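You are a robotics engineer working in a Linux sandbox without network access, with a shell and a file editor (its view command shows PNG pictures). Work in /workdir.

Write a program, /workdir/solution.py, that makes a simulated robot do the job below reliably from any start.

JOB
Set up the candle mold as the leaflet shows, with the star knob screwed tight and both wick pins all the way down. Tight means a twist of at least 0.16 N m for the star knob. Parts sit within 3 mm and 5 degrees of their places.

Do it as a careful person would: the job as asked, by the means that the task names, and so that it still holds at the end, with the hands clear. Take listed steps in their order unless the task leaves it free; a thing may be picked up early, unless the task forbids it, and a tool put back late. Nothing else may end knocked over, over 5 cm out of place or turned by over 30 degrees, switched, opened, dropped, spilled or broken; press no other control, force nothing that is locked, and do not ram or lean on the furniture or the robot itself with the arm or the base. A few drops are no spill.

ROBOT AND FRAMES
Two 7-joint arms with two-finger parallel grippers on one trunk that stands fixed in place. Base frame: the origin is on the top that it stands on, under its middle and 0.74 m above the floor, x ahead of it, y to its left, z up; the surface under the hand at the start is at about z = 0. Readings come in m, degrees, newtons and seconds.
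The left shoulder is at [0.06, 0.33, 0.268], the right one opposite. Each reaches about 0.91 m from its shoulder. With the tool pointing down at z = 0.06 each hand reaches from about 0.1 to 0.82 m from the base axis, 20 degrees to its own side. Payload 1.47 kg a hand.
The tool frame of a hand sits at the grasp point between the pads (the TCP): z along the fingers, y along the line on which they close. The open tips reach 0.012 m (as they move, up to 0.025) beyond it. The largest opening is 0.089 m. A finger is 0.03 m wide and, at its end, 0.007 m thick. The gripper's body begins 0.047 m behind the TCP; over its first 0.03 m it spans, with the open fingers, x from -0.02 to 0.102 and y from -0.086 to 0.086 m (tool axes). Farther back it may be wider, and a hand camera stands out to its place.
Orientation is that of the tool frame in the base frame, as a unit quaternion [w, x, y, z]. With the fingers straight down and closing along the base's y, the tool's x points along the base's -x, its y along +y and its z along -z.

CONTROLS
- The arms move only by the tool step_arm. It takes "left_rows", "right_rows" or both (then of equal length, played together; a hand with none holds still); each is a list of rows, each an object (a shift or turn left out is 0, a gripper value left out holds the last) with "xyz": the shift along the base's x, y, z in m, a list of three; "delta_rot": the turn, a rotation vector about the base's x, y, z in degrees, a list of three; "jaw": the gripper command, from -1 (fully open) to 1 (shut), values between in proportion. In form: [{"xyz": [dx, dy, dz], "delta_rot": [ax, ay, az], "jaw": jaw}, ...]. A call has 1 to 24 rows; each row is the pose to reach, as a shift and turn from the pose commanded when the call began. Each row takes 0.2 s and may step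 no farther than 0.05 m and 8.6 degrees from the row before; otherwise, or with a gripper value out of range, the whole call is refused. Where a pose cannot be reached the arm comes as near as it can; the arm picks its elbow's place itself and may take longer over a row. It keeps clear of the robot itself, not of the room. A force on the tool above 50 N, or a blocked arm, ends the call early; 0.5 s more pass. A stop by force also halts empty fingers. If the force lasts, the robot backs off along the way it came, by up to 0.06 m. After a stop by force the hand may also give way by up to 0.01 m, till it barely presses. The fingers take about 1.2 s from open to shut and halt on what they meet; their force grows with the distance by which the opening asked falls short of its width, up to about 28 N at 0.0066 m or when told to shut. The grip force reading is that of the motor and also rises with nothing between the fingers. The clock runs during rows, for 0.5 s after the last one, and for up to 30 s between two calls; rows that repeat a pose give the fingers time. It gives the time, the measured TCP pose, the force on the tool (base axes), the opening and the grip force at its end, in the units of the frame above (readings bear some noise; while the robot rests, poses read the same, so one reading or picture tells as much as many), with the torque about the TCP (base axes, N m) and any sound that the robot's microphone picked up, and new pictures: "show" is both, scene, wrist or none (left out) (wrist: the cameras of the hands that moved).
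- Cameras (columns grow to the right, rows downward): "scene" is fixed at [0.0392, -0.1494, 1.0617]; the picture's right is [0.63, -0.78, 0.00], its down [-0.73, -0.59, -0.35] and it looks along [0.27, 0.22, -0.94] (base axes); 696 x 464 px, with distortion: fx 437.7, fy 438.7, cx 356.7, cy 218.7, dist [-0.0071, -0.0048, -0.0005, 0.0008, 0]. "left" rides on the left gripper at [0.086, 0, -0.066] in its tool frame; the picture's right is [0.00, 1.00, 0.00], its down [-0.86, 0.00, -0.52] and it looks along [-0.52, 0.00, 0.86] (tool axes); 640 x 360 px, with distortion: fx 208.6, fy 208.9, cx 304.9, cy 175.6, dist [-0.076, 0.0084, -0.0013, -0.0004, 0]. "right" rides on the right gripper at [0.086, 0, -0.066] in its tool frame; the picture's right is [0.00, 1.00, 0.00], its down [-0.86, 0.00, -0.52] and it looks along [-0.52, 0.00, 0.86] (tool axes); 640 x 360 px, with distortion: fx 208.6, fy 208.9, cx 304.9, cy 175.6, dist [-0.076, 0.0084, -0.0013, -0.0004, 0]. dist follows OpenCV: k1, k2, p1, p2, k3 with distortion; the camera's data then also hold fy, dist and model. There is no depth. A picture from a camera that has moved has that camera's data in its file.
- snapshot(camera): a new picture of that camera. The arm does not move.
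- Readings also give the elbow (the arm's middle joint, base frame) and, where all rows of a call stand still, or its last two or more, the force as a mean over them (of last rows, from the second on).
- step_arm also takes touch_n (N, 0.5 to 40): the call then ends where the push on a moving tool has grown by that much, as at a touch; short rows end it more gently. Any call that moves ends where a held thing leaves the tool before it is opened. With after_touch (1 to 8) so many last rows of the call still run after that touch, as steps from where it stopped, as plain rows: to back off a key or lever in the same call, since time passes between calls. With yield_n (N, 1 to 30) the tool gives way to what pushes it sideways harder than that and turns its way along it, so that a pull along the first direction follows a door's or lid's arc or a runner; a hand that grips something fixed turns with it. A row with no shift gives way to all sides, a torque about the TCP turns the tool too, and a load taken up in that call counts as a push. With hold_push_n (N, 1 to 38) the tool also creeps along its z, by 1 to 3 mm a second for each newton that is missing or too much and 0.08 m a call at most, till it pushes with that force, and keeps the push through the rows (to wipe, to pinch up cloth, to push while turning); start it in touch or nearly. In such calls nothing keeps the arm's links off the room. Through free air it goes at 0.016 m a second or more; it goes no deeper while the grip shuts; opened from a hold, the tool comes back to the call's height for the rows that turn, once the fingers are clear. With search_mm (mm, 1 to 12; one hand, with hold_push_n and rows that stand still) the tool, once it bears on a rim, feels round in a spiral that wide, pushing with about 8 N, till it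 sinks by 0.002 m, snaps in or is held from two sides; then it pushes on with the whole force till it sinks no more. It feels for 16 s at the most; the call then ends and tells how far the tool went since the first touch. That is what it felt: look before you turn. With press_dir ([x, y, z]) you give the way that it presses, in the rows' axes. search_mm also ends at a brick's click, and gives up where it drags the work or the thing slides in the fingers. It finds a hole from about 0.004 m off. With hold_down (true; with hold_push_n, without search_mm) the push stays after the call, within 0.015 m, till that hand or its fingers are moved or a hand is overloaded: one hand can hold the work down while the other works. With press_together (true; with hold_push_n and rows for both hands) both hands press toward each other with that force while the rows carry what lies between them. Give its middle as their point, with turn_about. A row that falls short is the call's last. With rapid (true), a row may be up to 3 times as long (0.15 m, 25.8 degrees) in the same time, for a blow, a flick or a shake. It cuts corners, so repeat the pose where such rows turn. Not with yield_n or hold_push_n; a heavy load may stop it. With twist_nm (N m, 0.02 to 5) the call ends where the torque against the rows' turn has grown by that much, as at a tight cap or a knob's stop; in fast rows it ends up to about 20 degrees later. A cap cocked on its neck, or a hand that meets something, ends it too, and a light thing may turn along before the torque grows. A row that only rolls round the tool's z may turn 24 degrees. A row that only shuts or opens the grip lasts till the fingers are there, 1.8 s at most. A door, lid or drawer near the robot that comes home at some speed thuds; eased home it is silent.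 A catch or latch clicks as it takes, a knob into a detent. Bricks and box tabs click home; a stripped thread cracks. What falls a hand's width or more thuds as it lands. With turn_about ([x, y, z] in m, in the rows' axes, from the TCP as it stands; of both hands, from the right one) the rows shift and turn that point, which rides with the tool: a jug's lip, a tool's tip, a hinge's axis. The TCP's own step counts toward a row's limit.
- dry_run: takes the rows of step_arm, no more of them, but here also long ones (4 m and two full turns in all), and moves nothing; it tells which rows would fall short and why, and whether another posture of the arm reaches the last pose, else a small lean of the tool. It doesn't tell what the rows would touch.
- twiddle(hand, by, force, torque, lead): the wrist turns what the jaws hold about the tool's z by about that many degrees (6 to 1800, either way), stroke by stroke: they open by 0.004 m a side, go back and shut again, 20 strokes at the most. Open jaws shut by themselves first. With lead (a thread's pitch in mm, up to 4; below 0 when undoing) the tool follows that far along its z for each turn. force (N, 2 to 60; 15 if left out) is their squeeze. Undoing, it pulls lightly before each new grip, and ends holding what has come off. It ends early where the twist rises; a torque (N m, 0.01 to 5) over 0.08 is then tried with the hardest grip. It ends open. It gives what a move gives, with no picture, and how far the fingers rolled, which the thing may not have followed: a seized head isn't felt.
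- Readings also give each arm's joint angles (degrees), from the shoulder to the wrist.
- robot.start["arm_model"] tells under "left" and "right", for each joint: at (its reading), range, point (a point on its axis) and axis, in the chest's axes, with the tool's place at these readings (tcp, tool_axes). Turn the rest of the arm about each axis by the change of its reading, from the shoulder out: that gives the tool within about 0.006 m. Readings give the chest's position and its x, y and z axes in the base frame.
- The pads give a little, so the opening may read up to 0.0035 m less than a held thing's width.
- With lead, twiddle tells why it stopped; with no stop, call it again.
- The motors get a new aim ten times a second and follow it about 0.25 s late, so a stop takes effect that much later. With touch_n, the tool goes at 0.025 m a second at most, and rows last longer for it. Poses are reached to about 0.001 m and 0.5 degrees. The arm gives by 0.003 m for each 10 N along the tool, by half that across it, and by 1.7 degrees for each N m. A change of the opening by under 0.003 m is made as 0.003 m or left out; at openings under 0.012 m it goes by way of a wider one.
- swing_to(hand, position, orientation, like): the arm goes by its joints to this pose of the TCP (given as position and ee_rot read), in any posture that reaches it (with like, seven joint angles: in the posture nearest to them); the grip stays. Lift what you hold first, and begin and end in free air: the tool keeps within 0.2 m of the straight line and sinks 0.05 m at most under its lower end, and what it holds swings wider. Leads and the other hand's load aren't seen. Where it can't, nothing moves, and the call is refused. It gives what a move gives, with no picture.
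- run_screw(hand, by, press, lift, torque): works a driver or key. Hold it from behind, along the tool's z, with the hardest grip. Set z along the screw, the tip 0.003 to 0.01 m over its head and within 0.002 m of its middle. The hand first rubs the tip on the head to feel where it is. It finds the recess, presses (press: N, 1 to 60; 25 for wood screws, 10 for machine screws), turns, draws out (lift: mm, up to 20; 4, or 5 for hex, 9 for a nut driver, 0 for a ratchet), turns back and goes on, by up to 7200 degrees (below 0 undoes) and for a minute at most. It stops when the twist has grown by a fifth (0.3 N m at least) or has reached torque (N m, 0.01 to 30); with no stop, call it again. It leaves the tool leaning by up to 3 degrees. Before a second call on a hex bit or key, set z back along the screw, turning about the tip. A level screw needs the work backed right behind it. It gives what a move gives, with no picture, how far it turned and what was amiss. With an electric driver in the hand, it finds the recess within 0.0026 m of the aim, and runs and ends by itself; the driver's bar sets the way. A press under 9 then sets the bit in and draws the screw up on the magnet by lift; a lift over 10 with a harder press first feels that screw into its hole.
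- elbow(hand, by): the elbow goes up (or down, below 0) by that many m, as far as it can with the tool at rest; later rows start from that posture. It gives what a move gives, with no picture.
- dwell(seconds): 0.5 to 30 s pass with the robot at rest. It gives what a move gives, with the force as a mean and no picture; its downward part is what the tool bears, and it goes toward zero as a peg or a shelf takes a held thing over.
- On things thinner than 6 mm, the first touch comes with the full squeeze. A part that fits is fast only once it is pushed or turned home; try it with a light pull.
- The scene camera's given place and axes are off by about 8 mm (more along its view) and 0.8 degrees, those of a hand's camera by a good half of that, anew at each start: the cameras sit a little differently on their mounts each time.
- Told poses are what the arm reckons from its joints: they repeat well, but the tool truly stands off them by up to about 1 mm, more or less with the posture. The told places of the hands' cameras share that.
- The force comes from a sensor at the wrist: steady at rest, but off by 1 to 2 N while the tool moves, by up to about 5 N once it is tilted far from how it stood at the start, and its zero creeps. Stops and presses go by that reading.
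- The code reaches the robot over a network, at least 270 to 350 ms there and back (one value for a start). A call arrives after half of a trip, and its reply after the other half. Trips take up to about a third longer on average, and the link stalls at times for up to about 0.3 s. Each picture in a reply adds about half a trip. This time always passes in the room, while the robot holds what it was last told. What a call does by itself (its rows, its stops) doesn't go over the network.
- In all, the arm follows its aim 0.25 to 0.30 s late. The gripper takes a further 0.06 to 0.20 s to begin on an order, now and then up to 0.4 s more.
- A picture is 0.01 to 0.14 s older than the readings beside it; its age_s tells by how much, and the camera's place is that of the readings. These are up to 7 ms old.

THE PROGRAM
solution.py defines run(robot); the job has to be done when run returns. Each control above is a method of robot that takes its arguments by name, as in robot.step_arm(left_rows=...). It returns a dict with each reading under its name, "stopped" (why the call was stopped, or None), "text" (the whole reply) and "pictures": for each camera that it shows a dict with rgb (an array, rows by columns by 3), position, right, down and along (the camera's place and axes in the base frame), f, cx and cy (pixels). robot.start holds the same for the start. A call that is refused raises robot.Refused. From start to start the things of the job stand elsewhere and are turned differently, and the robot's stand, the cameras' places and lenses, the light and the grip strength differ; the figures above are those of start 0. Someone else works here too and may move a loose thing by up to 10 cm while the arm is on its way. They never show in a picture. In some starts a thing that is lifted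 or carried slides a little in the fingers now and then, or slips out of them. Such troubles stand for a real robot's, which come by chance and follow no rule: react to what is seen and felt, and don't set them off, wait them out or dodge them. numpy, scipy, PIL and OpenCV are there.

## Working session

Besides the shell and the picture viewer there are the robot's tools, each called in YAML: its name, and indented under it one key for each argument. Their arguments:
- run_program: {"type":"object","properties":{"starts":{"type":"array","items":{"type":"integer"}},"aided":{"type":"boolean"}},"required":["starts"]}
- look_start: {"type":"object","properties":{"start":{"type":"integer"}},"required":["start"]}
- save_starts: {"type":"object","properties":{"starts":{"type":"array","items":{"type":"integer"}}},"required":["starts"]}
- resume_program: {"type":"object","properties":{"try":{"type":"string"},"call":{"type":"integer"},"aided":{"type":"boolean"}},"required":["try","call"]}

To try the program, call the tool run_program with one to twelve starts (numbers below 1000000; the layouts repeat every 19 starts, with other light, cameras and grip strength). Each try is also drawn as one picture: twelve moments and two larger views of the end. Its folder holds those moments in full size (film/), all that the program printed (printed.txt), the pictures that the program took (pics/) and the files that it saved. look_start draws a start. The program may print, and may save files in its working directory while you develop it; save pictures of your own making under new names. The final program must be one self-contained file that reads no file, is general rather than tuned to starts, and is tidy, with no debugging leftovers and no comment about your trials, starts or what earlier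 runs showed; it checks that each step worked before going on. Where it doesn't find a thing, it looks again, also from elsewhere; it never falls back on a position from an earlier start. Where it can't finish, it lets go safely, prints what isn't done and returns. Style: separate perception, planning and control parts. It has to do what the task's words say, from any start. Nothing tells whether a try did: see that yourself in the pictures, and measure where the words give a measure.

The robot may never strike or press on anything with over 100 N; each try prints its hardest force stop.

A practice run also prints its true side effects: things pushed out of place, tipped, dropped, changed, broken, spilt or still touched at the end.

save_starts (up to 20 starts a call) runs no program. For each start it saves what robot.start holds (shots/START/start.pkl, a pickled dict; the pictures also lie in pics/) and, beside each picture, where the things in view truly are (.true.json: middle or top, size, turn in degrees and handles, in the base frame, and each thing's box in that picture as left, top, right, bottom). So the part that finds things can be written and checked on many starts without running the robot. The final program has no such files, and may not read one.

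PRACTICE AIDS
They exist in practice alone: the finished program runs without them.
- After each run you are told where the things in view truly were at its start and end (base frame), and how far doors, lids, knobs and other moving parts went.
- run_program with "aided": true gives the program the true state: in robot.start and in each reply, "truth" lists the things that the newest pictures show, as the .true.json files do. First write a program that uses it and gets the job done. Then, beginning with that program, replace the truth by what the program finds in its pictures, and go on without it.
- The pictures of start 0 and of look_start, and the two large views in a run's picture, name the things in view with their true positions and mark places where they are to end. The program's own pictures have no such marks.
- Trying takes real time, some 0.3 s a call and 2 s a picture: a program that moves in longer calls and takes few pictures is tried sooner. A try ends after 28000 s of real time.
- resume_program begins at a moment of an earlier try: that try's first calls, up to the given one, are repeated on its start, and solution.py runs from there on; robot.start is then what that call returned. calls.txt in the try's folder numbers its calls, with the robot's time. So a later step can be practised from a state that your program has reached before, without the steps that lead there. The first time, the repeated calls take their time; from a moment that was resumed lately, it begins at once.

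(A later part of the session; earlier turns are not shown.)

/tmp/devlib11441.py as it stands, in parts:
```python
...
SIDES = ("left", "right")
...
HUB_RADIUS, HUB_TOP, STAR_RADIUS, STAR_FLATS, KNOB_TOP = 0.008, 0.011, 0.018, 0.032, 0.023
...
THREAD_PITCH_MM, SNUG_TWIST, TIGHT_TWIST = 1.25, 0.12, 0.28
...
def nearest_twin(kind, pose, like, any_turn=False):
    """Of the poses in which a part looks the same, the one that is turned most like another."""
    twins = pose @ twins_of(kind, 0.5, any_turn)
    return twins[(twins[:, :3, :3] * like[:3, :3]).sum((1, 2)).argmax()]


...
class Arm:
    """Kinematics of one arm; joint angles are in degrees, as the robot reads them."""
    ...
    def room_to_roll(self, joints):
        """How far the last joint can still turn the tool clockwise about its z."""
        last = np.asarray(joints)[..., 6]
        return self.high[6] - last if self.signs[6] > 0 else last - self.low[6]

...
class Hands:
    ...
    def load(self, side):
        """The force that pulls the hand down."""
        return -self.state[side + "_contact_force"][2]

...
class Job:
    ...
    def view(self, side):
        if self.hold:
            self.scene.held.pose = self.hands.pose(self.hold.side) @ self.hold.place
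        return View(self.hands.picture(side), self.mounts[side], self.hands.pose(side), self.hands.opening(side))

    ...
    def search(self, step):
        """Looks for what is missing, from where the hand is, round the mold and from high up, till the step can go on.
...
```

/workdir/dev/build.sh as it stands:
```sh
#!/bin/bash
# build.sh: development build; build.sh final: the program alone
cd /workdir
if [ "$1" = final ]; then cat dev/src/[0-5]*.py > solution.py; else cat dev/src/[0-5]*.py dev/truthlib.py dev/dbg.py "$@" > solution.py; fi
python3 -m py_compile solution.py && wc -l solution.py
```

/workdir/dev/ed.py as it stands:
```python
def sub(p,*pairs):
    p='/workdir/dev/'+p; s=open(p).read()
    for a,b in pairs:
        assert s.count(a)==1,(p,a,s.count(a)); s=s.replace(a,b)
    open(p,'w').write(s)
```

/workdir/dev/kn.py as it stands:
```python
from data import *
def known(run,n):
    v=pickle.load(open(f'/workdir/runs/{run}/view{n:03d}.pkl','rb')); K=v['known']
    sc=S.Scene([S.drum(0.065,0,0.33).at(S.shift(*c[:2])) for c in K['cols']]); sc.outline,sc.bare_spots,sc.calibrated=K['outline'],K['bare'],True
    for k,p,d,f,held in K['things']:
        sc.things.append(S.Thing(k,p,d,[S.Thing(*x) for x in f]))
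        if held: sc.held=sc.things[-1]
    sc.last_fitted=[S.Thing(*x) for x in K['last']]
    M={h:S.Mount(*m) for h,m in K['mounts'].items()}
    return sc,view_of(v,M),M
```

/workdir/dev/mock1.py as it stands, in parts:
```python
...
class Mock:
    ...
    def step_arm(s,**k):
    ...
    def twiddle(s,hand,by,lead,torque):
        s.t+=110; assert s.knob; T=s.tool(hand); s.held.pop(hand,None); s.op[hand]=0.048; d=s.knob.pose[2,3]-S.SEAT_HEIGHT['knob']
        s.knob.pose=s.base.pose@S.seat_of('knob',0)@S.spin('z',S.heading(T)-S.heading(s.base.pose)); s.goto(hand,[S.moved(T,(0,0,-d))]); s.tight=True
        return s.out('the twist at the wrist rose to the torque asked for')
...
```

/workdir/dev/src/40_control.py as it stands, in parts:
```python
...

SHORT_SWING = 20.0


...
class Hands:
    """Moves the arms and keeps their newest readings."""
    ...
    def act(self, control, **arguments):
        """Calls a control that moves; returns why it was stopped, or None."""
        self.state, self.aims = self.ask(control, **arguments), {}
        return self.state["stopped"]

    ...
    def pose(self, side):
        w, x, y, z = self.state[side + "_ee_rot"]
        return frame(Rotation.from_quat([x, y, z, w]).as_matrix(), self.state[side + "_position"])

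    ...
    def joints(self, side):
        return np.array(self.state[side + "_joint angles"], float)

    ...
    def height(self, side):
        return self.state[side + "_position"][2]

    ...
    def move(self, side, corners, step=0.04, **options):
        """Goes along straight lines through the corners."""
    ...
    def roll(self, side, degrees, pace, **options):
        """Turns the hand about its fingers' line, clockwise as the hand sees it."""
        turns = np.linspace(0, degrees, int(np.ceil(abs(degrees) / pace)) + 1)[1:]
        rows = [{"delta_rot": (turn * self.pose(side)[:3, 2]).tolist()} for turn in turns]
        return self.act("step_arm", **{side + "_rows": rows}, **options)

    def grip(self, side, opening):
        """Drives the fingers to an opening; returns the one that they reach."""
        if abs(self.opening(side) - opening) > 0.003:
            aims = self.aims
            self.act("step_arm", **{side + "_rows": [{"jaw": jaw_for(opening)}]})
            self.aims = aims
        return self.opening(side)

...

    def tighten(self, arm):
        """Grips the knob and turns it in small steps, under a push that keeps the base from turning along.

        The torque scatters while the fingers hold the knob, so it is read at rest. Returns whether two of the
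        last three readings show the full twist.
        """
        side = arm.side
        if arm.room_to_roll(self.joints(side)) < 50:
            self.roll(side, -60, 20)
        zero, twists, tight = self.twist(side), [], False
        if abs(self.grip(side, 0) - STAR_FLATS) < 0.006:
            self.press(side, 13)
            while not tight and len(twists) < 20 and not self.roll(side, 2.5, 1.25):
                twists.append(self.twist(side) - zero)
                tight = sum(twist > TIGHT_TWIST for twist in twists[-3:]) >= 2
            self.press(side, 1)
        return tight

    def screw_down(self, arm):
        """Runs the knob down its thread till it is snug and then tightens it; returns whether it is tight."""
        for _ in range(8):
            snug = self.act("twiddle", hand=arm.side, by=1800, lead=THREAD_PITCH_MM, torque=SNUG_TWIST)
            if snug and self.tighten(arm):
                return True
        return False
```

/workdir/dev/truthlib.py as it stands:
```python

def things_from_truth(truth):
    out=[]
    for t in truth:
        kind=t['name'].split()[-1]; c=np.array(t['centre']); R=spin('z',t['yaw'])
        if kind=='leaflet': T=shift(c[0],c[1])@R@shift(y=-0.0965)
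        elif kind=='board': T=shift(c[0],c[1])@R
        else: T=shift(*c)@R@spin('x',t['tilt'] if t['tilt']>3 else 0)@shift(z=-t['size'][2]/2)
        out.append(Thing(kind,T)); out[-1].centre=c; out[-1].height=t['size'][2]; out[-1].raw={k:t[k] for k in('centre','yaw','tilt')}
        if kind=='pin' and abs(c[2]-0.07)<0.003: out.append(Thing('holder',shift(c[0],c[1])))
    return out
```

resume_program:
  try: "051_start249"
  call: 173

```text
start 249: the program ran to its end; ended at 363 s after 2 calls; force stops 0; side effects: mold leaflet is still touched; picture: runs/052_start249/film.png
truly, at the start (base frame, m): mold base middle [0.493, -0.043, 0.062], turned 7.0 degrees; mold seal middle [0.317, -0.095, 0.018], turned 0.0 degrees; mold tube middle [0.23, -0.035, 0.052], turned 0.0 degrees; wick pin middle [0.319, -0.027, 0.07], turned 0.0 degrees; mold seal middle [0.7, 0.029, 0.018], turned 94.0 degrees; mold tube middle [0.778, -0.114, 0.052], turned -131.0 degrees; wick pin middle [0.681, -0.025, 0.07], turned -5.0 degrees; mold yoke middle [0.275, 0.032, 0.018], turned 0.0 degrees; star knob middle [0.764, 0.008, 0.021], turned 58.0 degrees; candle mold leaflet middle [0.544, 0.224, 0.133], turned -11.0 degrees; yoke board middle [0.275, -0.04, 0.025], turned 0.0 degrees
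truly, at the end (base frame, m): mold base middle [0.493, -0.043, 0.062], turned 7.0 degrees; mold seal middle [0.449, -0.048, 0.019], turned 55.0 degrees; mold tube middle [0.449, -0.048, 0.063], turned 66.0 degrees; wick pin middle [0.319, -0.027, 0.07], turned 0.0 degrees; mold seal middle [0.539, -0.037, 0.019], turned 21.0 degrees; mold tube middle [0.538, -0.037, 0.063], turned -118.0 degrees; wick pin middle [0.681, -0.025, 0.07], turned -5.0 degrees; mold yoke middle [0.494, -0.042, 0.108], turned 7.0 degrees; star knob middle [0.493, -0.043, 0.134], turned 125.0 degrees; yoke board middle [0.275, -0.04, 0.025], turned 0.0 degrees; candle mold leaflet middle [0.544, 0.22, 0.133], turned -10.0 degrees; star knob board middle [0.724, -0.04, 0.025], turned -5.0 degrees
9]
right_position: [0.2012, -0.5999, 0.4003]
right_ee_rot: [0.002, 0.867, -0.498, 0.001]
right_contact_force: [0.2, 0.2, -0.2]
right_ft_torque: [-0.02, 0.03, 0.0]
right_opening: 0.0384
right_grasp_force: 0.1
right_joint angles: [-47.9, -32.2, -9.5, 117.4, -5.1, 94.2, 3.5]
right_elbow: [-0.0219, -0.2529, 0.5442]
the left forearm leant on something, up to 27 N
chest position: [-0.0002, 0.0, 0.268]
chest axes: [[1.0, 0.0, 0.0001], [0.0, 1.0, 0.0001], [-0.0001, -0.0001, 1.0]]
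stops so far: 1
stopped: the arm was blocked (forearm on something outside); the commanded pose is now the mea
['stopped', 'text', 'time_s', 'left_position', 'left_ee_rot', 'left_contact_force', 'left_ft_torque', 'left_opening', 'left_grasp_force', 'left_joint angles', 'left_elbow', 'right_position', 'right_ee_rot', 'right_contact_force', 'right_ft_torque', 'right_opening', 'right_grasp_force', 'right_joint angles', 'right_elbow', 'the left forearm leant on something, up to 27 N', 'chest position', 'chest axes', 'stops so far', 'fingers rolled', 'strokes', 'pictures']
STOPPED the jaws are shut, and hold nothing
time_s: 363.2
left_position: [0.4886, -0.0445, 0.1693]
left_ee_rot: [0.004, 0.609, 0.793, -0.001]
left_contact_force: [0.0, -0.9, 0.5]
left_mean force: [0.44, -0.4, 1.83]
left_ft_torque: [0.09, 0.04, -0.01]
left_opening: 0.0
left_grasp_force: 17.5
left_joint angles: [-15.4, 70.5, 94.7, 93.4, -70.5, 92.9, -175.8]
left_elbow: [0.3391, 0.3529, 0.3699]
right_position: [0.2014, -0.5997, 0.4004]
right_ee_rot: [0.002, 0.867, -0.498, 0.001]
right_contact_force: [0.2, -0.1, -0.1]
right_mean force: [0.27, -0.05, -0.08]
right_ft_torque: [0.03, 0.03, 0.0]
right_opening: 0.0384
right_grasp_force: 0.2
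right_joint angles: [-47.9, -32.2, -9.4, 117.4, -5.1, 94.2, 3.5]
right_elbow: [-0.0221, -0.2521, 0.5439]
the left forearm leant on something, up to 12 N
chest position: [-0.0002, 0.0, 0.268]
chest axes: [[1.0, 0.0, 0.0], [0.0, 1.0, 0.0], [0.0, 0.0, 1.0]]
stops so far: 1
fingers rolled: 0.0
strokes: 0
sto
['stopped', 'text', 'time_s', 'left_position', 'left_ee_rot', 'left_contact_force', 'left_mean force', 'left_ft_torque', 'left_opening', 'left_grasp_force', 'left_joint angles', 'left_elbow', 'right_position', 'right_ee_rot', 'right_contact_force', 'right_mean force', 'right_ft_torque', 'right_opening', 'right_grasp_force', 'right_joint angles', 'right_elbow', 'the left forearm leant on something, up to 12 N', 'chest position', 'chest axes', 'stops so far', 'fingers rolled', 'strokes', 'pictures']
```

```bash
cd /workdir; cp dev/final_051.py solution.py; grep -A60 "c577 t1223" runs/045_start226/log.txt | grep -v "2x delta" | cut -c1-220; grep -B14 "c573 t1175" runs/045_start226/log.txt | cut -c1-220
```

```text
   c577 t1223 twidd l  {'by': 1800, 'lead': 1.25, 'torque': 0.12} -> [476.0, -52.0, 159.8] F[0.5, -0.4, 1.0] Tz0.02 op35.6/28 the arm has no room for the strokes
   c578 t1225 step_ l 3x delta_rot=[0.06, 0.26, 60.0]  -> [476.1, -51.9, 160.0] F[0.9, -0.5, 1.3] Tz0.02 op35.6/28 
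   c579 t1226 step_ l 1x jaw=1.0  -> [476.1, -51.9, 160.0] F[0.6, -0.1, 1.0] Tz0.05 op35.6/28 
   c580 t1227 step_ l 3x xyz=[0.0, 0.0, 0.0] {'hold_push_n': 13} -> [476.1, -52.0, 160.0] F[-1.6, 4.4, 13.8] Tz0.05 op35.6/28 
   c601 t1255 step_ l 3x xyz=[0.0, 0.0, 0.0] {'hold_push_n': 1} -> [476.0, -52.3, 159.4] F[-0.2, 0.3, 0.8] Tz0.05 op35.6/28 
   c602 t1320 twidd l  {'by': 1800, 'lead': 1.25, 'torque': 0.12} -> [475.4, -52.3, 156.4] F[0.5, -0.2, 0.4] Tz0.02 op52.8/0 
   c603 t1381 twidd l  {'by': 1800, 'lead': 1.25, 'torque': 0.12} -> [475.1, -53.3, 154.8] F[0.5, -0.3, 0.6] Tz0.02 op52.0/0 the twist at the wrist rose to the torque asked for
   c604 t1382 step_ l 1x jaw=1.0  -> [475.0, -53.3, 154.9] F[-0.2, 0.3, 1.0] Tz0.0 op35.2/28 
   c605 t1384 step_ l 3x xyz=[0.0, 0.0, 0.0] {'hold_push_n': 13} -> [475.1, -53.4, 154.9] F[-5.3, 5.5, 14.3] Tz0.04 op35.2/28 
   c612 t1394 step_ l 3x xyz=[0.0, 0.0, 0.0] {'hold_push_n': 1} -> [475.0, -53.4, 154.8] F[2.2, -2.3, 0.7] Tz0.28 op35.2/28 
<< screw_down True
   c613 t1395 step_ l 1x jaw=-0.12  -> [475.0, -53.4, 154.8] F[0.5, -0.4, 0.7] Tz0.02 op50.0/0 
   c614 t1396 step_ l 2x xyz=[-0.7, 0.1, 40.0]  -> [474.7, -53.6, 195.6] F[0.6, -0.4, 0.5] Tz0.02 op50.0/0 
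   c615 view175
report knob 0.26 [0.0, 0.2, 3.9] 0.0
   c616 t1400 step_ l 11x xyz=[2.3, 3.4, 17.2] delta_rot=[-0.97, 0.81, 87.71]  -> [477.1, -49.5, 212.8] F[0.4, -0.6, 0.4] Tz0.01 op50.0/0 
>> fetch 
<< fetch 280
>> take ('pi:l0', 1.2)
   c617 t1402 step_ l 1x jaw=0.28  -> [477.0, -49.5, 212.7] F[0.5, -0.3, 0.4] Tz0.02 op32.0/0 
   c618 t1404 swing l   -> [318.8, -25.2, 189.7] F[0.3, -0.9, 0.6] Tz0.03 op32.0/0 
>> look_at 
   c619 view176
<< look_at ('pin', None, 0.85)
   c620 t1406 step_ l 1x xyz=[0.0, 0.0, -15.0]  -> [318.6, -24.9, 174.8] F[0.5, -0.3, 0.7] Tz0.01 op32.0/0 
>> look_at 
   c621 view177
<< look_at ('pin', None, 0.84)
   c622 t1410 step_ l 6x xyz=[-0.1, -1.6, -40.0] {'touch_n': 5} -> [318.8, -25.9, 134.6] F[0.4, -0.4, 0.5] Tz0.02 op32.0/0 
   c623 t1412 step_ l 1x jaw=1.0  -> [318.9, -26.0, 134.9] F[0.4, -0.4, 0.7] Tz0.02 op13.6/28 
   c624 t1414 step_ l 5x xyz=[0.0, 0.0, 134.3]  -> [319.0, -26.0, 269.4] F[0.6, -0.5, 0.2] Tz0.02 op13.6/28 
   c625 view178
>> check_hold 
<< check_hold (None, [0.52, 0.51, 0.51, 0.51])
>> deliver 
>> sight 
>> look_at 
   c568 view174
>> check_hold 
<< check_hold (None, [0.82, 0.81, 0.82, 0.85])
<< look_at ('base', None, 0.78)
<< sight ([475.5, -51.9, 154.0], [-0.2, -0.0, 37.0])
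   c569 t1166 step_ l 1x xyz=[0.2, -0.5, -6.8] delta_rot=[-0.06, 0.01, -0.06]  -> [475.8, -51.8, 164.4] F[0.4, -0.6, 0.5] Tz0.02 op32.0/28 
>> lower 
   c570 t1168 step_ l 6x xyz=[0.0, 0.0, -5.2] {'touch_n': 3} -> [475.3, -52.3, 160.3] F[0.1, -0.6, 1.0] Tz0.02 op32.0/28 stopped in row 6 (left hand): the force on the tool changed by as much as was asked; the commanded 
   c571 t1170 step_ l 3x xyz=[0.0, 0.0, 0.0] {'hold_push_n': 5} -> [475.3, -52.3, 160.3] F[-1.9, 1.3, 6.0] Tz0.03 op32.0/28 
<< lower -0.9
>> start_thread 
   c572 t1174 step_ l 17x delta_rot=[1.17, -0.15, -197.5] {'hold_push_n': 4, 'twist_nm': 0.12} -> [475.4, -52.4, 159.8] F[-0.2, 0.9, 3.7] Tz0.05 op32.0/28 
   c573 t1175 step_ l 1x xyz=[0.0, 0.0, 0.8]  -> [475.4, -52.4, 159.8] F[-0.2, 1.0, 3.8] Tz0.05 op32.0/28 
```

```bash
cd /workdir/runs; grep -v "^right_\|^chest" 052_start249/printed.txt | cut -c1-700 | head -24; cd ../dev; export OMP_NUM_THREADS=1; cat > z38.py <<'EOF'
from kn import *
import re
for run in sorted(glob.glob('/workdir/runs/04[5789]_*')+glob.glob('/workdir/runs/050_*')):
    try: L=open(run+'/log.txt').read()
    except: continue
    i=L.rfind('>> start_thread')
    if i<0: continue
    a=int(re.findall(r'view(\d+)',L[:i])[-1]); b=a+1
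    va,vb=(pickle.load(open(f'{run}/view{n:03d}.pkl','rb')) for n in (a,b)); h=va['side']
    turn=re.search(r'delta_rot=\[.*?, (-?[\d.]+)\]',L[i:]).group(1)
    print(run[-12:],h[0],np.round(va['state'][h+'_position'][:2],2),turn,np.round(va['state'][h+'_joint angles']).astype(int),round(va['state'][h+'_elbow'][2],2),'->',np.round(vb['state'][h+'_joint angles']).astype(int),round(vb['state'][h+'_elbow'][2],2))
EOF
python3 z38.py; python3 -c "
import pickle;s=pickle.load(open('/workdir/shots/2/start.pkl','rb'));print(s['arm_model']['left']['range'],s['arm_model']['right']['range'])"
```

```text
{'left_position': [0.4925, -0.042, 0.1629], 'left_ee_rot': [0.0, 0.271, 0.962, 0.0], 'left_contact_force': [-1.8, 1.0, -2.8], 'left_ft_torque': [0.02, 0.04, -0.04], 'left_opening': 0.032, 'left_grasp_force': 21.0, 'left_joint angles': [14.3, 25.6, 31.2, 98.0, -14.9, 60.5, -161.1], 'left_elbow': [0.215, 0.2619, 0.5131]}
STOPPED the arm was blocked (forearm on something outside); the commanded pose is now the measured one
time_s: 359.8
left_position: [0.4915, -0.044, 0.1682]
left_ee_rot: [0.009, 0.608, 0.794, -0.001]
left_contact_force: [-0.2, -0.7, 0.3]
left_ft_torque: [0.09, -0.01, 0.0]
left_opening: 0.0481
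left_grasp_force: 0.0
left_joint angles: [-15.8, 71.1, 95.0, 93.7, -71.3, 92.7, -175.5]
left_elbow: [0.3401, 0.3549, 0.3669]
the left forearm leant on something, up to 27 N
stops so far: 1
stopped: the arm was blocked (forearm on something outside); the commanded pose is now the mea
['stopped', 'text', 'time_s', 'left_position', 'left_ee_rot', 'left_contact_force', 'left_ft_torque', 'left_opening', 'left_grasp_force', 'left_joint angles', 'left_elbow', 'right_position', 'right_ee_rot', 'right_contact_force', 'right_ft_torque', 'right_opening', 'right_grasp_force', 'right_joint angles', 'right_elbow', 'the left forearm leant on something, up to 27 N', 'chest position', 'chest axes', 'stops so far', 'fingers rolled', 'strokes', 'pictures']
STOPPED the jaws are shut, and hold nothing
time_s: 363.2
left_position: [0.4886, -0.0445, 0.1693]
left_ee_rot: [0.004, 0.609, 0.793, -0.001]
left_contact_force: [0.0, -0.9, 0.5]
left_mean force: [0.44, -0.4, 1.83]
left_ft_torque: [0.09, 0.04, -0.01]
left_opening: 0.0
left_grasp_force: 17.5
045_start219 r [0.26 0.13] -169.6 [ 64   9   2 116   0  56   0] 0.55 -> [ 44   8  24 114  -5  59  74] 0.55
045_start220 l [ 0.48 -0.05] -200.0 [40 22  3 98 -1 60 43] 0.52 -> [ 24  22  22  96  -9  64 -30] 0.52
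045_start222 r [ 0.49 -0.04] -200.0 [  32   11    2  113   -1   56 -119] 0.55 -> [ 21   9  14 111  -4  59  16] 0.55
045_start223 l [0.24 0.12] -200.0 [ 32 -37  16 158  11  58 146] 0.53 -> [ 65 -38 -16 155 -11  64 -81] 0.53
045_start224 l [0.25 0.12] -200.0 [ 40 -36   8 158   5  58 127] 0.54 -> [  74  -41  -25  155  -17   64 -108] 0.52
045_start226 l [ 0.48 -0.05] -197.5 [ 40  21   2 100  -1  59  28] 0.52 -> [ 16  22  32  98 -13  63 -51] 0.52
045_start227 l [0.26 0.13] -200.0 [ 37 -36   8 158   6  57 144] 0.54 -> [ 70 -41 -21 156 -16  63 -86] 0.52
045_start228 r [0.26 0.13] -195.9 [ 56   9  11 116  -2  55 -27] 0.55 -> [ 40   8  27 114  -4  58  46] 0.55
045_start229 l [0.51 0.05] -190.6 [ 33  15  -1 108   0  58  22] 0.54 -> [ 10  14  24 106  -6  61 -48] 0.54
045_start230 l [ 0.49 -0.04] -167.6 [40 22  1 98  0 60 -1] 0.52 -> [ 17  22  28  96 -12  63 -69] 0.52
045_start231 l [ 0.48 -0.04] -200.0 [ 42  20  -1 100   1  59  43] 0.52 -> [ 23  21  22  97  -8  64 -27] 0.52
047_start243 l [0.25 0.12] -200.0 [ 39 -35   8 158   6  57 127] 0.54 -> [  74  -40  -24  154  -16   65 -107] 0.52
048_start100 l [0.52 0.05] -200.0 [ 26  16   5 107  -1  57  34] 0.54 -> [ 14  15  19 104  -6  62 -34] 0.54
048_start133 r [0.26 0.13] -148.7 [118  15 -56 115  14  58  21] 0.54 -> [ 93   8 -29 113   5  60 115] 0.55
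048_start209 r [0.26 0.13] -195.9 [ 57   9   9 116  -1  55 -27] 0.55 -> [ 41   9  27 113  -5  59  47] 0.55
048_start238 r [0.26 0.12] -169.2 [ 66   8   0 117   0  55   0] 0.55 -> [ 43   7  24 115  -4  57  75] 0.55
049_start227 l [0.16 0.1 ] -149.6 [ 75 -43  -7 162  -6  61 -19] 0.52 -> [ 89 -46 -18 158 -16  68 -82] 0.51
049_start228 r [0.21 0.1 ] -188.8 [ 43   0  28 127   0  53 -20] 0.56 -> [ 38  -2  33 125   1  57  56] 0.56
049_start232 l [ 0.53 -0.14] -194.7 [45 43 -1 65  1 72 26] 0.45 -> [ 36  47  17  56 -12  81 -42] 0.43
049_start233 l [0.52 0.15] -193.2 [ 19   8   2 118   0  55  23] 0.55 -> [  8   6  14 116  -2  57 -47] 0.56
049_start235 l [0.25 0.12] -200.0 [ 42 -34   6 157   4  57  77] 0.54 -> [  83  -42  -32  154  -22   66 -100] 0.52
049_start236 l [0.31 0.06] -149.9 [ 70 -17 -22 143  -8  53 -19] 0.56 -> [ 82 -22 -32 142 -15  58 -87] 0.56
049_start238 r [0.17 0.13] -199.99 [  79    4   -2  122    0   54 -103] 0.56 -> [   5    4   73  122   -4   57 -149] 0.56
049_start242 l [0.16 0.14] -152.1 [ 55 -54   7 168   6  66 -17] 0.48 -> [  88  -58  -23  163  -20   75 -120] 0.46
049_start243 l [0.19 0.12] -200.0 [ 46 -46  11 163   9  62 140] 0.51 -> [ 79 -48 -21 159 -17  69 -92] 0.5
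050_start227 l [0.2 0.1] -200.0 [ 47 -37  11 159   8  58 142] 0.53 -> [ 81 -41 -20 156 -15  65 -90] 0.52
050_start238 r [0.17 0.09] -158.4 [ 82  -2  -7 130   0  53  11] 0.56 -> [ 39  -5  36 127   3  57  81] 0.56
050_start242 l [0.19 0.08] -200.0 [ 48 -35  14 157  10  58 144] 0.54 -> [ 83 -38 -19 154 -12  63 -91] 0.53
[[-175.0, 175.0], [-116.0, 118.0], [-175.0, 175.0], [-3.0, 181.0], [-175.0, 175.0], [-95.0, 178.0], [-175.0, 175.0]] [[-175.0, 175.0], [-116.0, 118.0], [-175.0, 175.0], [-3.0, 181.0], [-175.0, 175.0], [-95.0, 178.0], [-175.0, 175.0]]
```

```bash
cd /workdir; cat > solution.py <<'EOF'
import numpy as np
def run(robot):
    def show(tag, o):
        print(tag, o.get('stopped'), o['time_s'], o['left_position'], o['left_joint angles'], o['left_elbow'], o['left_opening'], {k: o[k] for k in o if 'leant' in k or k in ('fingers rolled', 'strokes')})
    show('start', robot.start)
    show('open', robot.step_arm(left_rows=[{'jaw': -0.12}]))
    show('back', robot.step_arm(left_rows=[{'delta_rot': [0, 0, 20.0 * i]} for i in range(1, 10)]))
    for by in (240, 1800, 1800):
        o = robot.twiddle(hand='left', by=by, lead=1.25, torque=0.12); show('twiddle', o)
        if o['stopped']: break
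EOF
```

```text
(no output)
```

resume_program:
  try: "051_start249"
  call: 173

```text
start 249: the program ran to its end; ended at 477 s after 5 calls; force stops 0; side effects: none; picture: runs/053_start249/film.png
truly, at the start (base frame, m): mold base middle [0.493, -0.043, 0.062], turned 7.0 degrees; mold seal middle [0.317, -0.095, 0.018], turned 0.0 degrees; mold tube middle [0.23, -0.035, 0.052], turned 0.0 degrees; wick pin middle [0.319, -0.027, 0.07], turned 0.0 degrees; mold seal middle [0.7, 0.029, 0.018], turned 94.0 degrees; mold tube middle [0.778, -0.114, 0.052], turned -131.0 degrees; wick pin middle [0.681, -0.025, 0.07], turned -5.0 degrees; mold yoke middle [0.275, 0.032, 0.018], turned 0.0 degrees; star knob middle [0.764, 0.008, 0.021], turned 58.0 degrees; candle mold leaflet middle [0.544, 0.224, 0.133], turned -11.0 degrees; yoke board middle [0.275, -0.04, 0.025], turned 0.0 degrees
truly, at the end (base frame, m): mold base middle [0.493, -0.043, 0.062], turned 7.0 degrees; mold seal middle [0.449, -0.048, 0.019], turned 55.0 degrees; mold tube middle [0.449, -0.048, 0.062], turned 66.0 degrees; wick pin middle [0.319, -0.027, 0.07], turned 0.0 degrees; mold seal middle [0.539, -0.037, 0.019], turned 21.0 degrees; mold tube middle [0.538, -0.037, 0.062], turned -118.0 degrees; wick pin middle [0.681, -0.025, 0.07], turned -5.0 degrees; mold yoke middle [0.494, -0.042, 0.108], turned 7.0 degrees; star knob middle [0.493, -0.043, 0.128], turned 11.0 degrees; yoke board middle [0.275, -0.04, 0.025], turned 0.0 degrees; candle mold leaflet middle [0.544, 0.224, 0.133], turned -11.0 degrees; star knob board middle [0.724, -0.04, 0.025], turned -5.0 degrees
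start None 336.4 [0.4925, -0.042, 0.1629] [14.3, 25.6, 31.2, 98.0, -14.9, 60.5, -161.1] [0.215, 0.2619, 0.5131] 0.032 {}
open None 337.9 [0.4942, -0.0421, 0.1645] [14.3, 25.5, 31.2, 97.9, -14.9, 60.4, -161.1] [0.215, 0.263, 0.5132] 0.0499 {}
back None 340.6 [0.493, -0.0433, 0.165] [36.2, 22.8, 5.2, 97.5, -2.1, 59.9, 10.6] [0.1881, 0.2309, 0.5179] 0.0499 {}
twiddle None 360.4 [0.4935, -0.042, 0.1637] [22.9, 24.4, 20.8, 97.1, -9.2, 60.9, -44.8] [0.205, 0.2482, 0.515] 0.0481 {'fingers rolled': 240.0, 'strokes': 3}
twiddle None 429.3 [0.493, -0.0423, 0.1605] [2.3, 31.4, 47.3, 96.6, -25.6, 63.9, -175.1] [0.2409, 0.284, 0.5] 0.0481 {'fingers rolled': 1040.0, 'strokes': 7}
twiddle the twist at the wrist rose to the torque asked for 477.1 [0.4937, -0.0417, 0.1597] [18.8, 25.4, 26.1, 97.4, -13.0, 60.7, -59.4] [0.212, 0.2538, 0.5132] 0.0481 {'fingers rolled': 462.0, 'strokes': 5}
```

```bash
cd /workdir; cp dev/final_051.py solution.py; cat runs/053_start249/printed.txt
```

```text
start None 336.4 [0.4925, -0.042, 0.1629] [14.3, 25.6, 31.2, 98.0, -14.9, 60.5, -161.1] [0.215, 0.2619, 0.5131] 0.032 {}
open None 337.9 [0.4942, -0.0421, 0.1645] [14.3, 25.5, 31.2, 97.9, -14.9, 60.4, -161.1] [0.215, 0.263, 0.5132] 0.0499 {}
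back None 340.6 [0.493, -0.0433, 0.165] [36.2, 22.8, 5.2, 97.5, -2.1, 59.9, 10.6] [0.1881, 0.2309, 0.5179] 0.0499 {}
twiddle None 360.4 [0.4935, -0.042, 0.1637] [22.9, 24.4, 20.8, 97.1, -9.2, 60.9, -44.8] [0.205, 0.2482, 0.515] 0.0481 {'fingers rolled': 240.0, 'strokes': 3}
twiddle None 429.3 [0.493, -0.0423, 0.1605] [2.3, 31.4, 47.3, 96.6, -25.6, 63.9, -175.1] [0.2409, 0.284, 0.5] 0.0481 {'fingers rolled': 1040.0, 'strokes': 7}
twiddle the twist at the wrist rose to the torque asked for 477.1 [0.4937, -0.0417, 0.1597] [18.8, 25.4, 26.1, 97.4, -13.0, 60.7, -59.4] [0.212, 0.2538, 0.5132] 0.0481 {'fingers rolled': 462.0, 'strokes': 5}
```

```bash
cd /workdir/dev; export OMP_NUM_THREADS=1; python3 - <<'EOF'
from ed import sub
sub('src/40_control.py',('''SHORT_SWING = 20.0
''','''SHORT_SWING, STROKE = 20.0, 180.0
'''),('''    def tighten(self, arm):
''','''    def wind_back(self, arm, room):
        """Rolls the open fingers back round the knob, by whole lobes, till the wrist has this room to turn on."""
        self.grip(arm.side, STAR_FLATS + 0.018)
        lobes = np.ceil((room - arm.room_to_roll(self.joints(arm.side))) / 60)
        if lobes > 0:
            self.roll(arm.side, -60 * lobes, 20)

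    def tighten(self, arm):
'''),('''        if arm.room_to_roll(self.joints(side)) < 50:
            self.roll(side, -60, 20)
''','''        self.wind_back(arm, 50)
'''),('''        """Runs the knob down its thread till it is snug and then tightens it; returns whether it is tight."""
        for _ in range(8):
            snug = self.act("twiddle", hand=arm.side, by=1800, lead=THREAD_PITCH_MM, torque=SNUG_TWIST)
''','''        """Runs the knob down its thread till it is snug and then tightens it; returns whether it is tight.

        Each run begins as low as the hand has been, and with room in the wrist, or else the elbow would swing out.
        """
        side, tool = arm.side, self.pose(arm.side)
        for _ in range(8):
            tool[2, 3] = min(tool[2, 3], self.height(side))
            self.wind_back(arm, STROKE)
            self.move(side, [nearest_twin("knob", tool, self.pose(side), any_turn=True)])
            snug = self.act("twiddle", hand=side, by=1800, lead=THREAD_PITCH_MM, torque=SNUG_TWIST)
'''))
import pickle,json
s=pickle.load(open('/workdir/shots/2/start.pkl','rb'))
open('x_screw.py','w').write('''

MODEL = '''+json.dumps({'arm_model':s['arm_model'],'chest position':list(s['chest position'])})+'''
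def run(robot):
    H = Hands(robot); side = min(SIDES, key=lambda h: abs(H.height(h) - 0.16)); arm = Arm(side, MODEL); act = H.act
    def spy(control, **k):
        r = act(control, **k); o = H.state
        print(control, o['time_s'], o[side + '_position'], o[side + '_joint angles'], o[side + '_elbow'][2], o[side + '_opening'], o[side + '_ft_torque'][2], {a: o[a] for a in o if 'leant' in a or a in ('fingers rolled', 'strokes')}, (r or '')[:50])
        return r
    H.act = spy
    print('tight', H.screw_down(arm))
''')
EOF
cd /workdir; cat dev/src/[0-5]*.py dev/x_screw.py > solution.py; python3 -m py_compile solution.py; awk 'length>120' dev/src/*.py
```

```text
(no output)
```

resume_program:
  try: "051_start249"
  call: 173

```text
start 249: the program crashed; ended at 337 s after 0 calls; force stops 0; side effects: mold knob is still touched; picture: runs/054_start249/film.png
truly, at the start (base frame, m): mold base middle [0.493, -0.043, 0.062], turned 7.0 degrees; mold seal middle [0.317, -0.095, 0.018], turned 0.0 degrees; mold tube middle [0.23, -0.035, 0.052], turned 0.0 degrees; wick pin middle [0.319, -0.027, 0.07], turned 0.0 degrees; mold seal middle [0.7, 0.029, 0.018], turned 94.0 degrees; mold tube middle [0.778, -0.114, 0.052], turned -131.0 degrees; wick pin middle [0.681, -0.025, 0.07], turned -5.0 degrees; mold yoke middle [0.275, 0.032, 0.018], turned 0.0 degrees; star knob middle [0.764, 0.008, 0.021], turned 58.0 degrees; candle mold leaflet middle [0.544, 0.224, 0.133], turned -11.0 degrees; yoke board middle [0.275, -0.04, 0.025], turned 0.0 degrees
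truly, at the end (base frame, m): mold base middle [0.493, -0.043, 0.062], turned 7.0 degrees; mold seal middle [0.449, -0.048, 0.019], turned 55.0 degrees; mold tube middle [0.449, -0.048, 0.063], turned 66.0 degrees; wick pin middle [0.319, -0.027, 0.07], turned 0.0 degrees; mold seal middle [0.539, -0.037, 0.019], turned 21.0 degrees; mold tube middle [0.538, -0.037, 0.063], turned -118.0 degrees; wick pin middle [0.681, -0.025, 0.07], turned -5.0 degrees; mold yoke middle [0.494, -0.042, 0.108], turned 7.0 degrees; star knob middle [0.493, -0.043, 0.134], turned -31.0 degrees; yoke board middle [0.275, -0.04, 0.025], turned 0.0 degrees; candle mold leaflet middle [0.544, 0.224, 0.133], turned -11.0 degrees; star knob board middle [0.724, -0.04, 0.025], turned -5.0 degrees
un_path("solution.py")["run"](Robot())
          ~~~~~~~~~~~~~~^^^^^^^^^^^^^^^
  File "<frozen runpy>", line 294, in run_path
  File "<frozen runpy>", line 98, in _run_module_code
  File "<frozen runpy>", line 88, in _run_code
  File "solution.py", line 2327, in <module>
    MODEL = {"arm_model": {"left": {"at": [48.97, -20.35, -12.38, 115.84, -4.33, 84.05, -142.1], "range": [[-175.0, 175.0], [-116.0, 118.0], [-175.0, 175.0], [-3.0, 181.0], [-175.0, 175.0], [-95.0, 178.0], [-175.0, 175.0]], "point": [[0.06, 0.33, 0.0], [0.06, 0.33, 0.0], [-0.0069, 0.4069, 0.2748], [0.0332, 0.378, 0.2926], [0.3122, 0.1689, 0.3342], [0.3122, 0.1689, 0.3342], [0.3724, 0.1224, 0.2372]], "axis": [[0.0, 0.0, -1.0], [0.7544, 0.6564, 0.0], [0.2283, -0.2623, -0.9376], [0.6049, 0.7928, -0.0745], [-0.7861, 0.6095, 0.1031], [0.6128, 0.7902, 0.0006], [-0.0008, -0.0001, 1.0]], "slides": [false, false, false, false, false, false, false], "tcp": [0.3725, 0.1224, 0.0874], "tool_axes": [[-1.0, -0.0018, -0.0008], [-0.0018, 1.0, 0.0001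], [0.0008, 0.0001, -1.0]]}, "right": {"at": [104.57, -37.08, -89.36, 111.29, -38.97, 73.5, -151.64], "range": [[-175.0, 175.0], [-116.0, 118.0], [-175.0, 175.0], [-3.0, 181.0], [-175.0, 175.0], [-95.0, 178.0], [-175.0, 175.0]], "point": [[0.06, -0.33, 0.0], [0.06, -0.33, 0.0], [0.1044, -0.501, 0.2338], [0.1551, -0.4873, 0.2342], [0.4825, -0.3665, 0.1949], [0.4825, -0.3665, 0.1949], [0.5495, -0.3305, 0.098]], "axis": [[0.0, 0.0, 1.0], [-0.9678, -0.2516, 0.0], [0.1517, -0.5835, 0.7978], [-0.2116, 0.7693, 0.6028], [0.8446, 0.4543, -0.2833], [-0.4739, 0.8806, -0.0004], [0.0008, 0.0, -1.0]], "slides": [false, false, false, false, false, false, false], "tcp": [0.5496, -0.3305, -0.0518], "tool_axes": [[-1.0, 0.0013, -0.0008], [0.0013, 1.0, 0.0], [0.0008, 0.0, -1.0]]}}, "chest position": [-0.0001, -0.0001, 0.268]}
                                                                                                                                                                                                                                                                                                                                                                                                                                                                                                                                                                                                                      ^^^^^
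NameError: name 'false' is not defined. Did you mean: 'False'?
```

```bash
cd /workdir; dev/build.sh final; cat runs/054_start249/printed.txt
```

```text
2324 solution.py
Traceback (most recent call last):
  File "solution.py", line 2327, in <module>
    MODEL = {"arm_model": {"left": {"at": [48.97, -20.35, -12.38, 115.84, -4.33, 84.05, -142.1], "range": [[-175.0, 175.0], [-116.0, 118.0], [-175.0, 175.0], [-3.0, 181.0], [-175.0, 175.0], [-95.0, 178.0], [-175.0, 175.0]], "point": [[0.06, 0.33, 0.0], [0.06, 0.33, 0.0], [-0.0069, 0.4069, 0.2748], [0.0332, 0.378, 0.2926], [0.3122, 0.1689, 0.3342], [0.3122, 0.1689, 0.3342], [0.3724, 0.1224, 0.2372]], "axis": [[0.0, 0.0, -1.0], [0.7544, 0.6564, 0.0], [0.2283, -0.2623, -0.9376], [0.6049, 0.7928, -0.0745], [-0.7861, 0.6095, 0.1031], [0.6128, 0.7902, 0.0006], [-0.0008, -0.0001, 1.0]], "slides": [false, false, false, false, false, false, false], "tcp": [0.3725, 0.1224, 0.0874], "tool_axes": [[-1.0, -0.0018, -0.0008], [-0.0018, 1.0, 0.0001], [0.0008, 0.0001, -1.0]]}, "right": {"at": [104.57, -37.08, -89.36, 111.29, -38.97, 73.5, -151.64], "range": [[-175.0, 175.0], [-116.0, 118.0], [-175.0, 175.0], [-3.0, 181.0], [-175.0, 175.0], [-95.0, 178.0], [-175.0, 175.0]], "point": [[0.06, -0.33, 0.0], [0.06, -0.33, 0.0], [0.1044, -0.501, 0.2338], [0.1551, -0.4873, 0.2342], [0.4825, -0.3665, 0.1949], [0.4825, -0.3665, 0.1949], [0.5495, -0.3305, 0.098]], "axis": [[0.0, 0.0, 1.0], [-0.9678, -0.2516, 0.0], [0.1517, -0.5835, 0.7978], [-0.2116, 0.7693, 0.6028], [0.8446, 0.4543, -0.2833], [-0.4739, 0.8806, -0.0004], [0.0008, 0.0, -1.0]], "slides": [false, false, false, false, false, false, false], "tcp": [0.5496, -0.3305, -0.0518], "tool_axes": [[-1.0, 0.0013, -0.0008], [0.0013, 1.0, 0.0], [0.0008, 0.0, -1.0]]}}, "chest position": [-0.0001, -0.0001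, 0.268]}
                                                                                                                                                                                                                                                                                                                                                                                                                                                                                                                                                                                                                      ^^^^^
NameError: name 'false' is not defined. Did you mean: 'False'?
```

```bash
cd /workdir; sed -i 's/false/False/g' dev/x_screw.py; cat dev/src/[0-5]*.py dev/x_screw.py > solution.py; python3 -c "import runpy; runpy.run_path('solution.py')" && echo ok
```

```text
ok
```

resume_program:
  try: "051_start249"
  call: 173

```text
start 249: the program ran to its end; ended at 480 s after 18 calls; force stops 0; side effects: mold knob is still touched; picture: runs/055_start249/film.png
truly, at the start (base frame, m): mold base middle [0.493, -0.043, 0.062], turned 7.0 degrees; mold seal middle [0.317, -0.095, 0.018], turned 0.0 degrees; mold tube middle [0.23, -0.035, 0.052], turned 0.0 degrees; wick pin middle [0.319, -0.027, 0.07], turned 0.0 degrees; mold seal middle [0.7, 0.029, 0.018], turned 94.0 degrees; mold tube middle [0.778, -0.114, 0.052], turned -131.0 degrees; wick pin middle [0.681, -0.025, 0.07], turned -5.0 degrees; mold yoke middle [0.275, 0.032, 0.018], turned 0.0 degrees; star knob middle [0.764, 0.008, 0.021], turned 58.0 degrees; candle mold leaflet middle [0.544, 0.224, 0.133], turned -11.0 degrees; yoke board middle [0.275, -0.04, 0.025],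 turned 0.0 degrees
truly, at the end (base frame, m): mold base middle [0.493, -0.043, 0.062], turned 7.0 degrees; mold seal middle [0.449, -0.048, 0.019], turned 55.0 degrees; mold tube middle [0.449, -0.048, 0.062], turned 66.0 degrees; wick pin middle [0.319, -0.027, 0.07], turned 0.0 degrees; mold seal middle [0.539, -0.037, 0.019], turned 21.0 degrees; mold tube middle [0.539, -0.037, 0.062], turned -118.0 degrees; wick pin middle [0.681, -0.025, 0.07], turned -5.0 degrees; mold yoke middle [0.494, -0.042, 0.108], turned 7.0 degrees; star knob middle [0.493, -0.043, 0.128], turned -4.0 degrees; yoke board middle [0.275, -0.04, 0.025], turned 0.0 degrees; star knob board middle [0.724, -0.04, 0.025], turned -5.0 degrees; candle mold leaflet middle [0.544, 0.224, 0.133], turned -11.0 degrees
step_arm 337.9 [0.4942, -0.0421, 0.1645] [14.3, 25.5, 31.2, 97.9, -14.9, 60.4, -161.1] 0.5132 0.0499 -0.01 {} 
step_arm 340.6 [0.494, -0.0426, 0.1654] [36.1, 22.5, 5.2, 98.1, -2.2, 59.2, 10.8] 0.5189 0.0499 -0.01 {} 
step_arm 341.7 [0.4921, -0.0408, 0.1617] [36.1, 22.3, 5.3, 98.9, -2.2, 58.7, 10.7] 0.519 0.0499 0.0 {} 
twiddle 410.1 [0.4927, -0.0418, 0.1584] [2.6, 30.5, 46.3, 97.8, -24.6, 62.3, -175.2] 0.5021 0.0481 0.0 {'fingers rolled': 1100.0, 'strokes': 7} 
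step_arm 413.5 [0.4926, -0.0423, 0.1584] [34.2, 23.2, 7.7, 98.3, -3.6, 59.0, 51.3] 0.5171 0.0481 0.0 {} 
step_arm 414.7 [0.4924, -0.0417, 0.1586] [34.1, 23.0, 7.7, 98.5, -3.6, 58.9, 51.3] 0.5171 0.0481 -0.01 {} 
twiddle 465.1 [0.4932, -0.0426, 0.1557] [27.2, 23.9, 16.0, 98.6, -8.1, 58.6, 0.5] 0.516 0.0481 -0.01 {'fingers rolled': 651.0, 'strokes': 6} the twist at the wrist rose to the torque asked fo
step_arm 466.5 [0.4932, -0.0426, 0.1557] [27.2, 23.9, 16.0, 98.6, -8.2, 58.6, 0.6] 0.516 0.032 -0.02 {} 
step_arm 468.0 [0.4933, -0.0427, 0.1557] [27.2, 23.9, 16.0, 98.6, -8.2, 58.6, 0.6] 0.5148 0.032 -0.01 {} 
step_arm 469.3 [0.4933, -0.0427, 0.1557] [26.8, 23.9, 16.4, 98.7, -8.2, 58.4, -1.6] 0.5159 0.032 0.16 {} 
step_arm 470.6 [0.4934, -0.0427, 0.1556] [26.4, 23.9, 16.8, 98.8, -8.2, 58.3, -3.8] 0.5158 0.032 0.16 {} 
step_arm 471.9 [0.4935, -0.043, 0.1555] [26.2, 24.1, 17.1, 98.5, -8.6, 58.6, -6.1] 0.515 0.032 0.21 {} 
step_arm 473.2 [0.4935, -0.0428, 0.1555] [25.7, 24.1, 17.6, 98.6, -8.6, 58.5, -8.7] 0.5151 0.032 0.25 {} 
step_arm 474.6 [0.4935, -0.043, 0.1554] [25.4, 24.1, 17.9, 98.7, -8.9, 58.3, -10.9] 0.5151 0.032 0.27 {} 
step_arm 475.8 [0.4934, -0.043, 0.1553] [25.2, 24.1, 18.3, 98.8, -9.3, 58.3, -12.9] 0.5149 0.032 0.27 {} 
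step_arm 477.1 [0.4935, -0.0428, 0.1551] [24.7, 24.1, 18.7, 98.9, -9.3, 58.2, -15.6] 0.5149 0.0324 0.28 {} 
step_arm 478.4 [0.4935, -0.0429, 0.1549] [24.6, 24.2, 19.1, 98.7, -9.6, 58.4, -17.6] 0.5149 0.0324 0.32 {} 
step_arm 479.9 [0.4934, -0.0429, 0.1549] [24.5, 24.2, 19.1, 98.8, -9.7, 58.3, -17.9] 0.5149 0.0324 0.08 {} 
tight True
```

```bash
cd /workdir; dev/build.sh final; cat runs/055_start249/printed.txt; echo; cat runs/051_start255/printed.txt; sed -n 25,75p runs/051_start255/calls.txt | tr '\n' ';'
```

```text
2324 solution.py
step_arm 337.9 [0.4942, -0.0421, 0.1645] [14.3, 25.5, 31.2, 97.9, -14.9, 60.4, -161.1] 0.5132 0.0499 -0.01 {} 
step_arm 340.6 [0.494, -0.0426, 0.1654] [36.1, 22.5, 5.2, 98.1, -2.2, 59.2, 10.8] 0.5189 0.0499 -0.01 {} 
step_arm 341.7 [0.4921, -0.0408, 0.1617] [36.1, 22.3, 5.3, 98.9, -2.2, 58.7, 10.7] 0.519 0.0499 0.0 {} 
twiddle 410.1 [0.4927, -0.0418, 0.1584] [2.6, 30.5, 46.3, 97.8, -24.6, 62.3, -175.2] 0.5021 0.0481 0.0 {'fingers rolled': 1100.0, 'strokes': 7} 
step_arm 413.5 [0.4926, -0.0423, 0.1584] [34.2, 23.2, 7.7, 98.3, -3.6, 59.0, 51.3] 0.5171 0.0481 0.0 {} 
step_arm 414.7 [0.4924, -0.0417, 0.1586] [34.1, 23.0, 7.7, 98.5, -3.6, 58.9, 51.3] 0.5171 0.0481 -0.01 {} 
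twiddle 465.1 [0.4932, -0.0426, 0.1557] [27.2, 23.9, 16.0, 98.6, -8.1, 58.6, 0.5] 0.516 0.0481 -0.01 {'fingers rolled': 651.0, 'strokes': 6} the twist at the wrist rose to the torque asked fo
step_arm 466.5 [0.4932, -0.0426, 0.1557] [27.2, 23.9, 16.0, 98.6, -8.2, 58.6, 0.6] 0.516 0.032 -0.02 {} 
step_arm 468.0 [0.4933, -0.0427, 0.1557] [27.2, 23.9, 16.0, 98.6, -8.2, 58.6, 0.6] 0.5148 0.032 -0.01 {} 
step_arm 469.3 [0.4933, -0.0427, 0.1557] [26.8, 23.9, 16.4, 98.7, -8.2, 58.4, -1.6] 0.5159 0.032 0.16 {} 
step_arm 470.6 [0.4934, -0.0427, 0.1556] [26.4, 23.9, 16.8, 98.8, -8.2, 58.3, -3.8] 0.5158 0.032 0.16 {} 
step_arm 471.9 [0.4935, -0.043, 0.1555] [26.2, 24.1, 17.1, 98.5, -8.6, 58.6, -6.1] 0.515 0.032 0.21 {} 
step_arm 473.2 [0.4935, -0.0428, 0.1555] [25.7, 24.1, 17.6, 98.6, -8.6, 58.5, -8.7] 0.5151 0.032 0.25 {} 
step_arm 474.6 [0.4935, -0.043, 0.1554] [25.4, 24.1, 17.9, 98.7, -8.9, 58.3, -10.9] 0.5151 0.032 0.27 {} 
step_arm 475.8 [0.4934, -0.043, 0.1553] [25.2, 24.1, 18.3, 98.8, -9.3, 58.3, -12.9] 0.5149 0.032 0.27 {} 
step_arm 477.1 [0.4935, -0.0428, 0.1551] [24.7, 24.1, 18.7, 98.9, -9.3, 58.2, -15.6] 0.5149 0.0324 0.28 {} 
step_arm 478.4 [0.4935, -0.0429, 0.1549] [24.6, 24.2, 19.1, 98.7, -9.6, 58.4, -17.6] 0.5149 0.0324 0.32 {} 
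step_arm 479.9 [0.4934, -0.0429, 0.1549] [24.5, 24.2, 19.1, 98.8, -9.7, 58.3, -17.9] 0.5149 0.0324 0.08 {} 
tight True

At the seal: the left hand did not arrive: it fell short.
The mold is set up.
25 61.0 s snapshot;26 64.4 s swing_to;27 64.7 s snapshot;28 97.1 s step_arm;29 99.4 s swing_to;30 102.4 s swing_to;31 104.9 s swing_to;32 107.3 s swing_to;33 107.6 s snapshot;34 109.9 s step_arm;35 110.2 s snapshot;36 113.7 s step_arm;37 115.9 s step_arm;38 117.9 s step_arm;39 118.3 s snapshot;40 120.8 s swing_to;41 124.2 s swing_to;42 124.5 s snapshot;43 128.3 s step_arm;44 128.6 s snapshot;45 130.0 s step_arm;46 132.2 s step_arm;47 133.7 s step_arm;48 135.9 s step_arm;49 137.4 s step_arm;50 137.7 s snapshot;51 139.4 s step_arm;52 148.1 s swing_to;53 148.5 s snapshot;54 150.5 s step_arm;55 150.9 s snapshot;56 154.2 s step_arm;57 156.4 s step_arm;58 158.6 s step_arm;59 159.0 s snapshot;60 162.3 s swing_to;61 162.7 s snapshot;62 166.4 s step_arm;63 166.8 s snapshot;64 168.4 s step_arm;65 170.0 s step_arm;66 171.6 s step_arm;67 173.7 s step_arm;68 174.1 s snapshot;69 178.4 s step_arm;70 180.5 s swing_to;71 183.7 s swing_to;72 186.2 s swing_to;73 188.3 s swing_to;74 188.7 s snapshot;75 190.7 s step_arm;
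```

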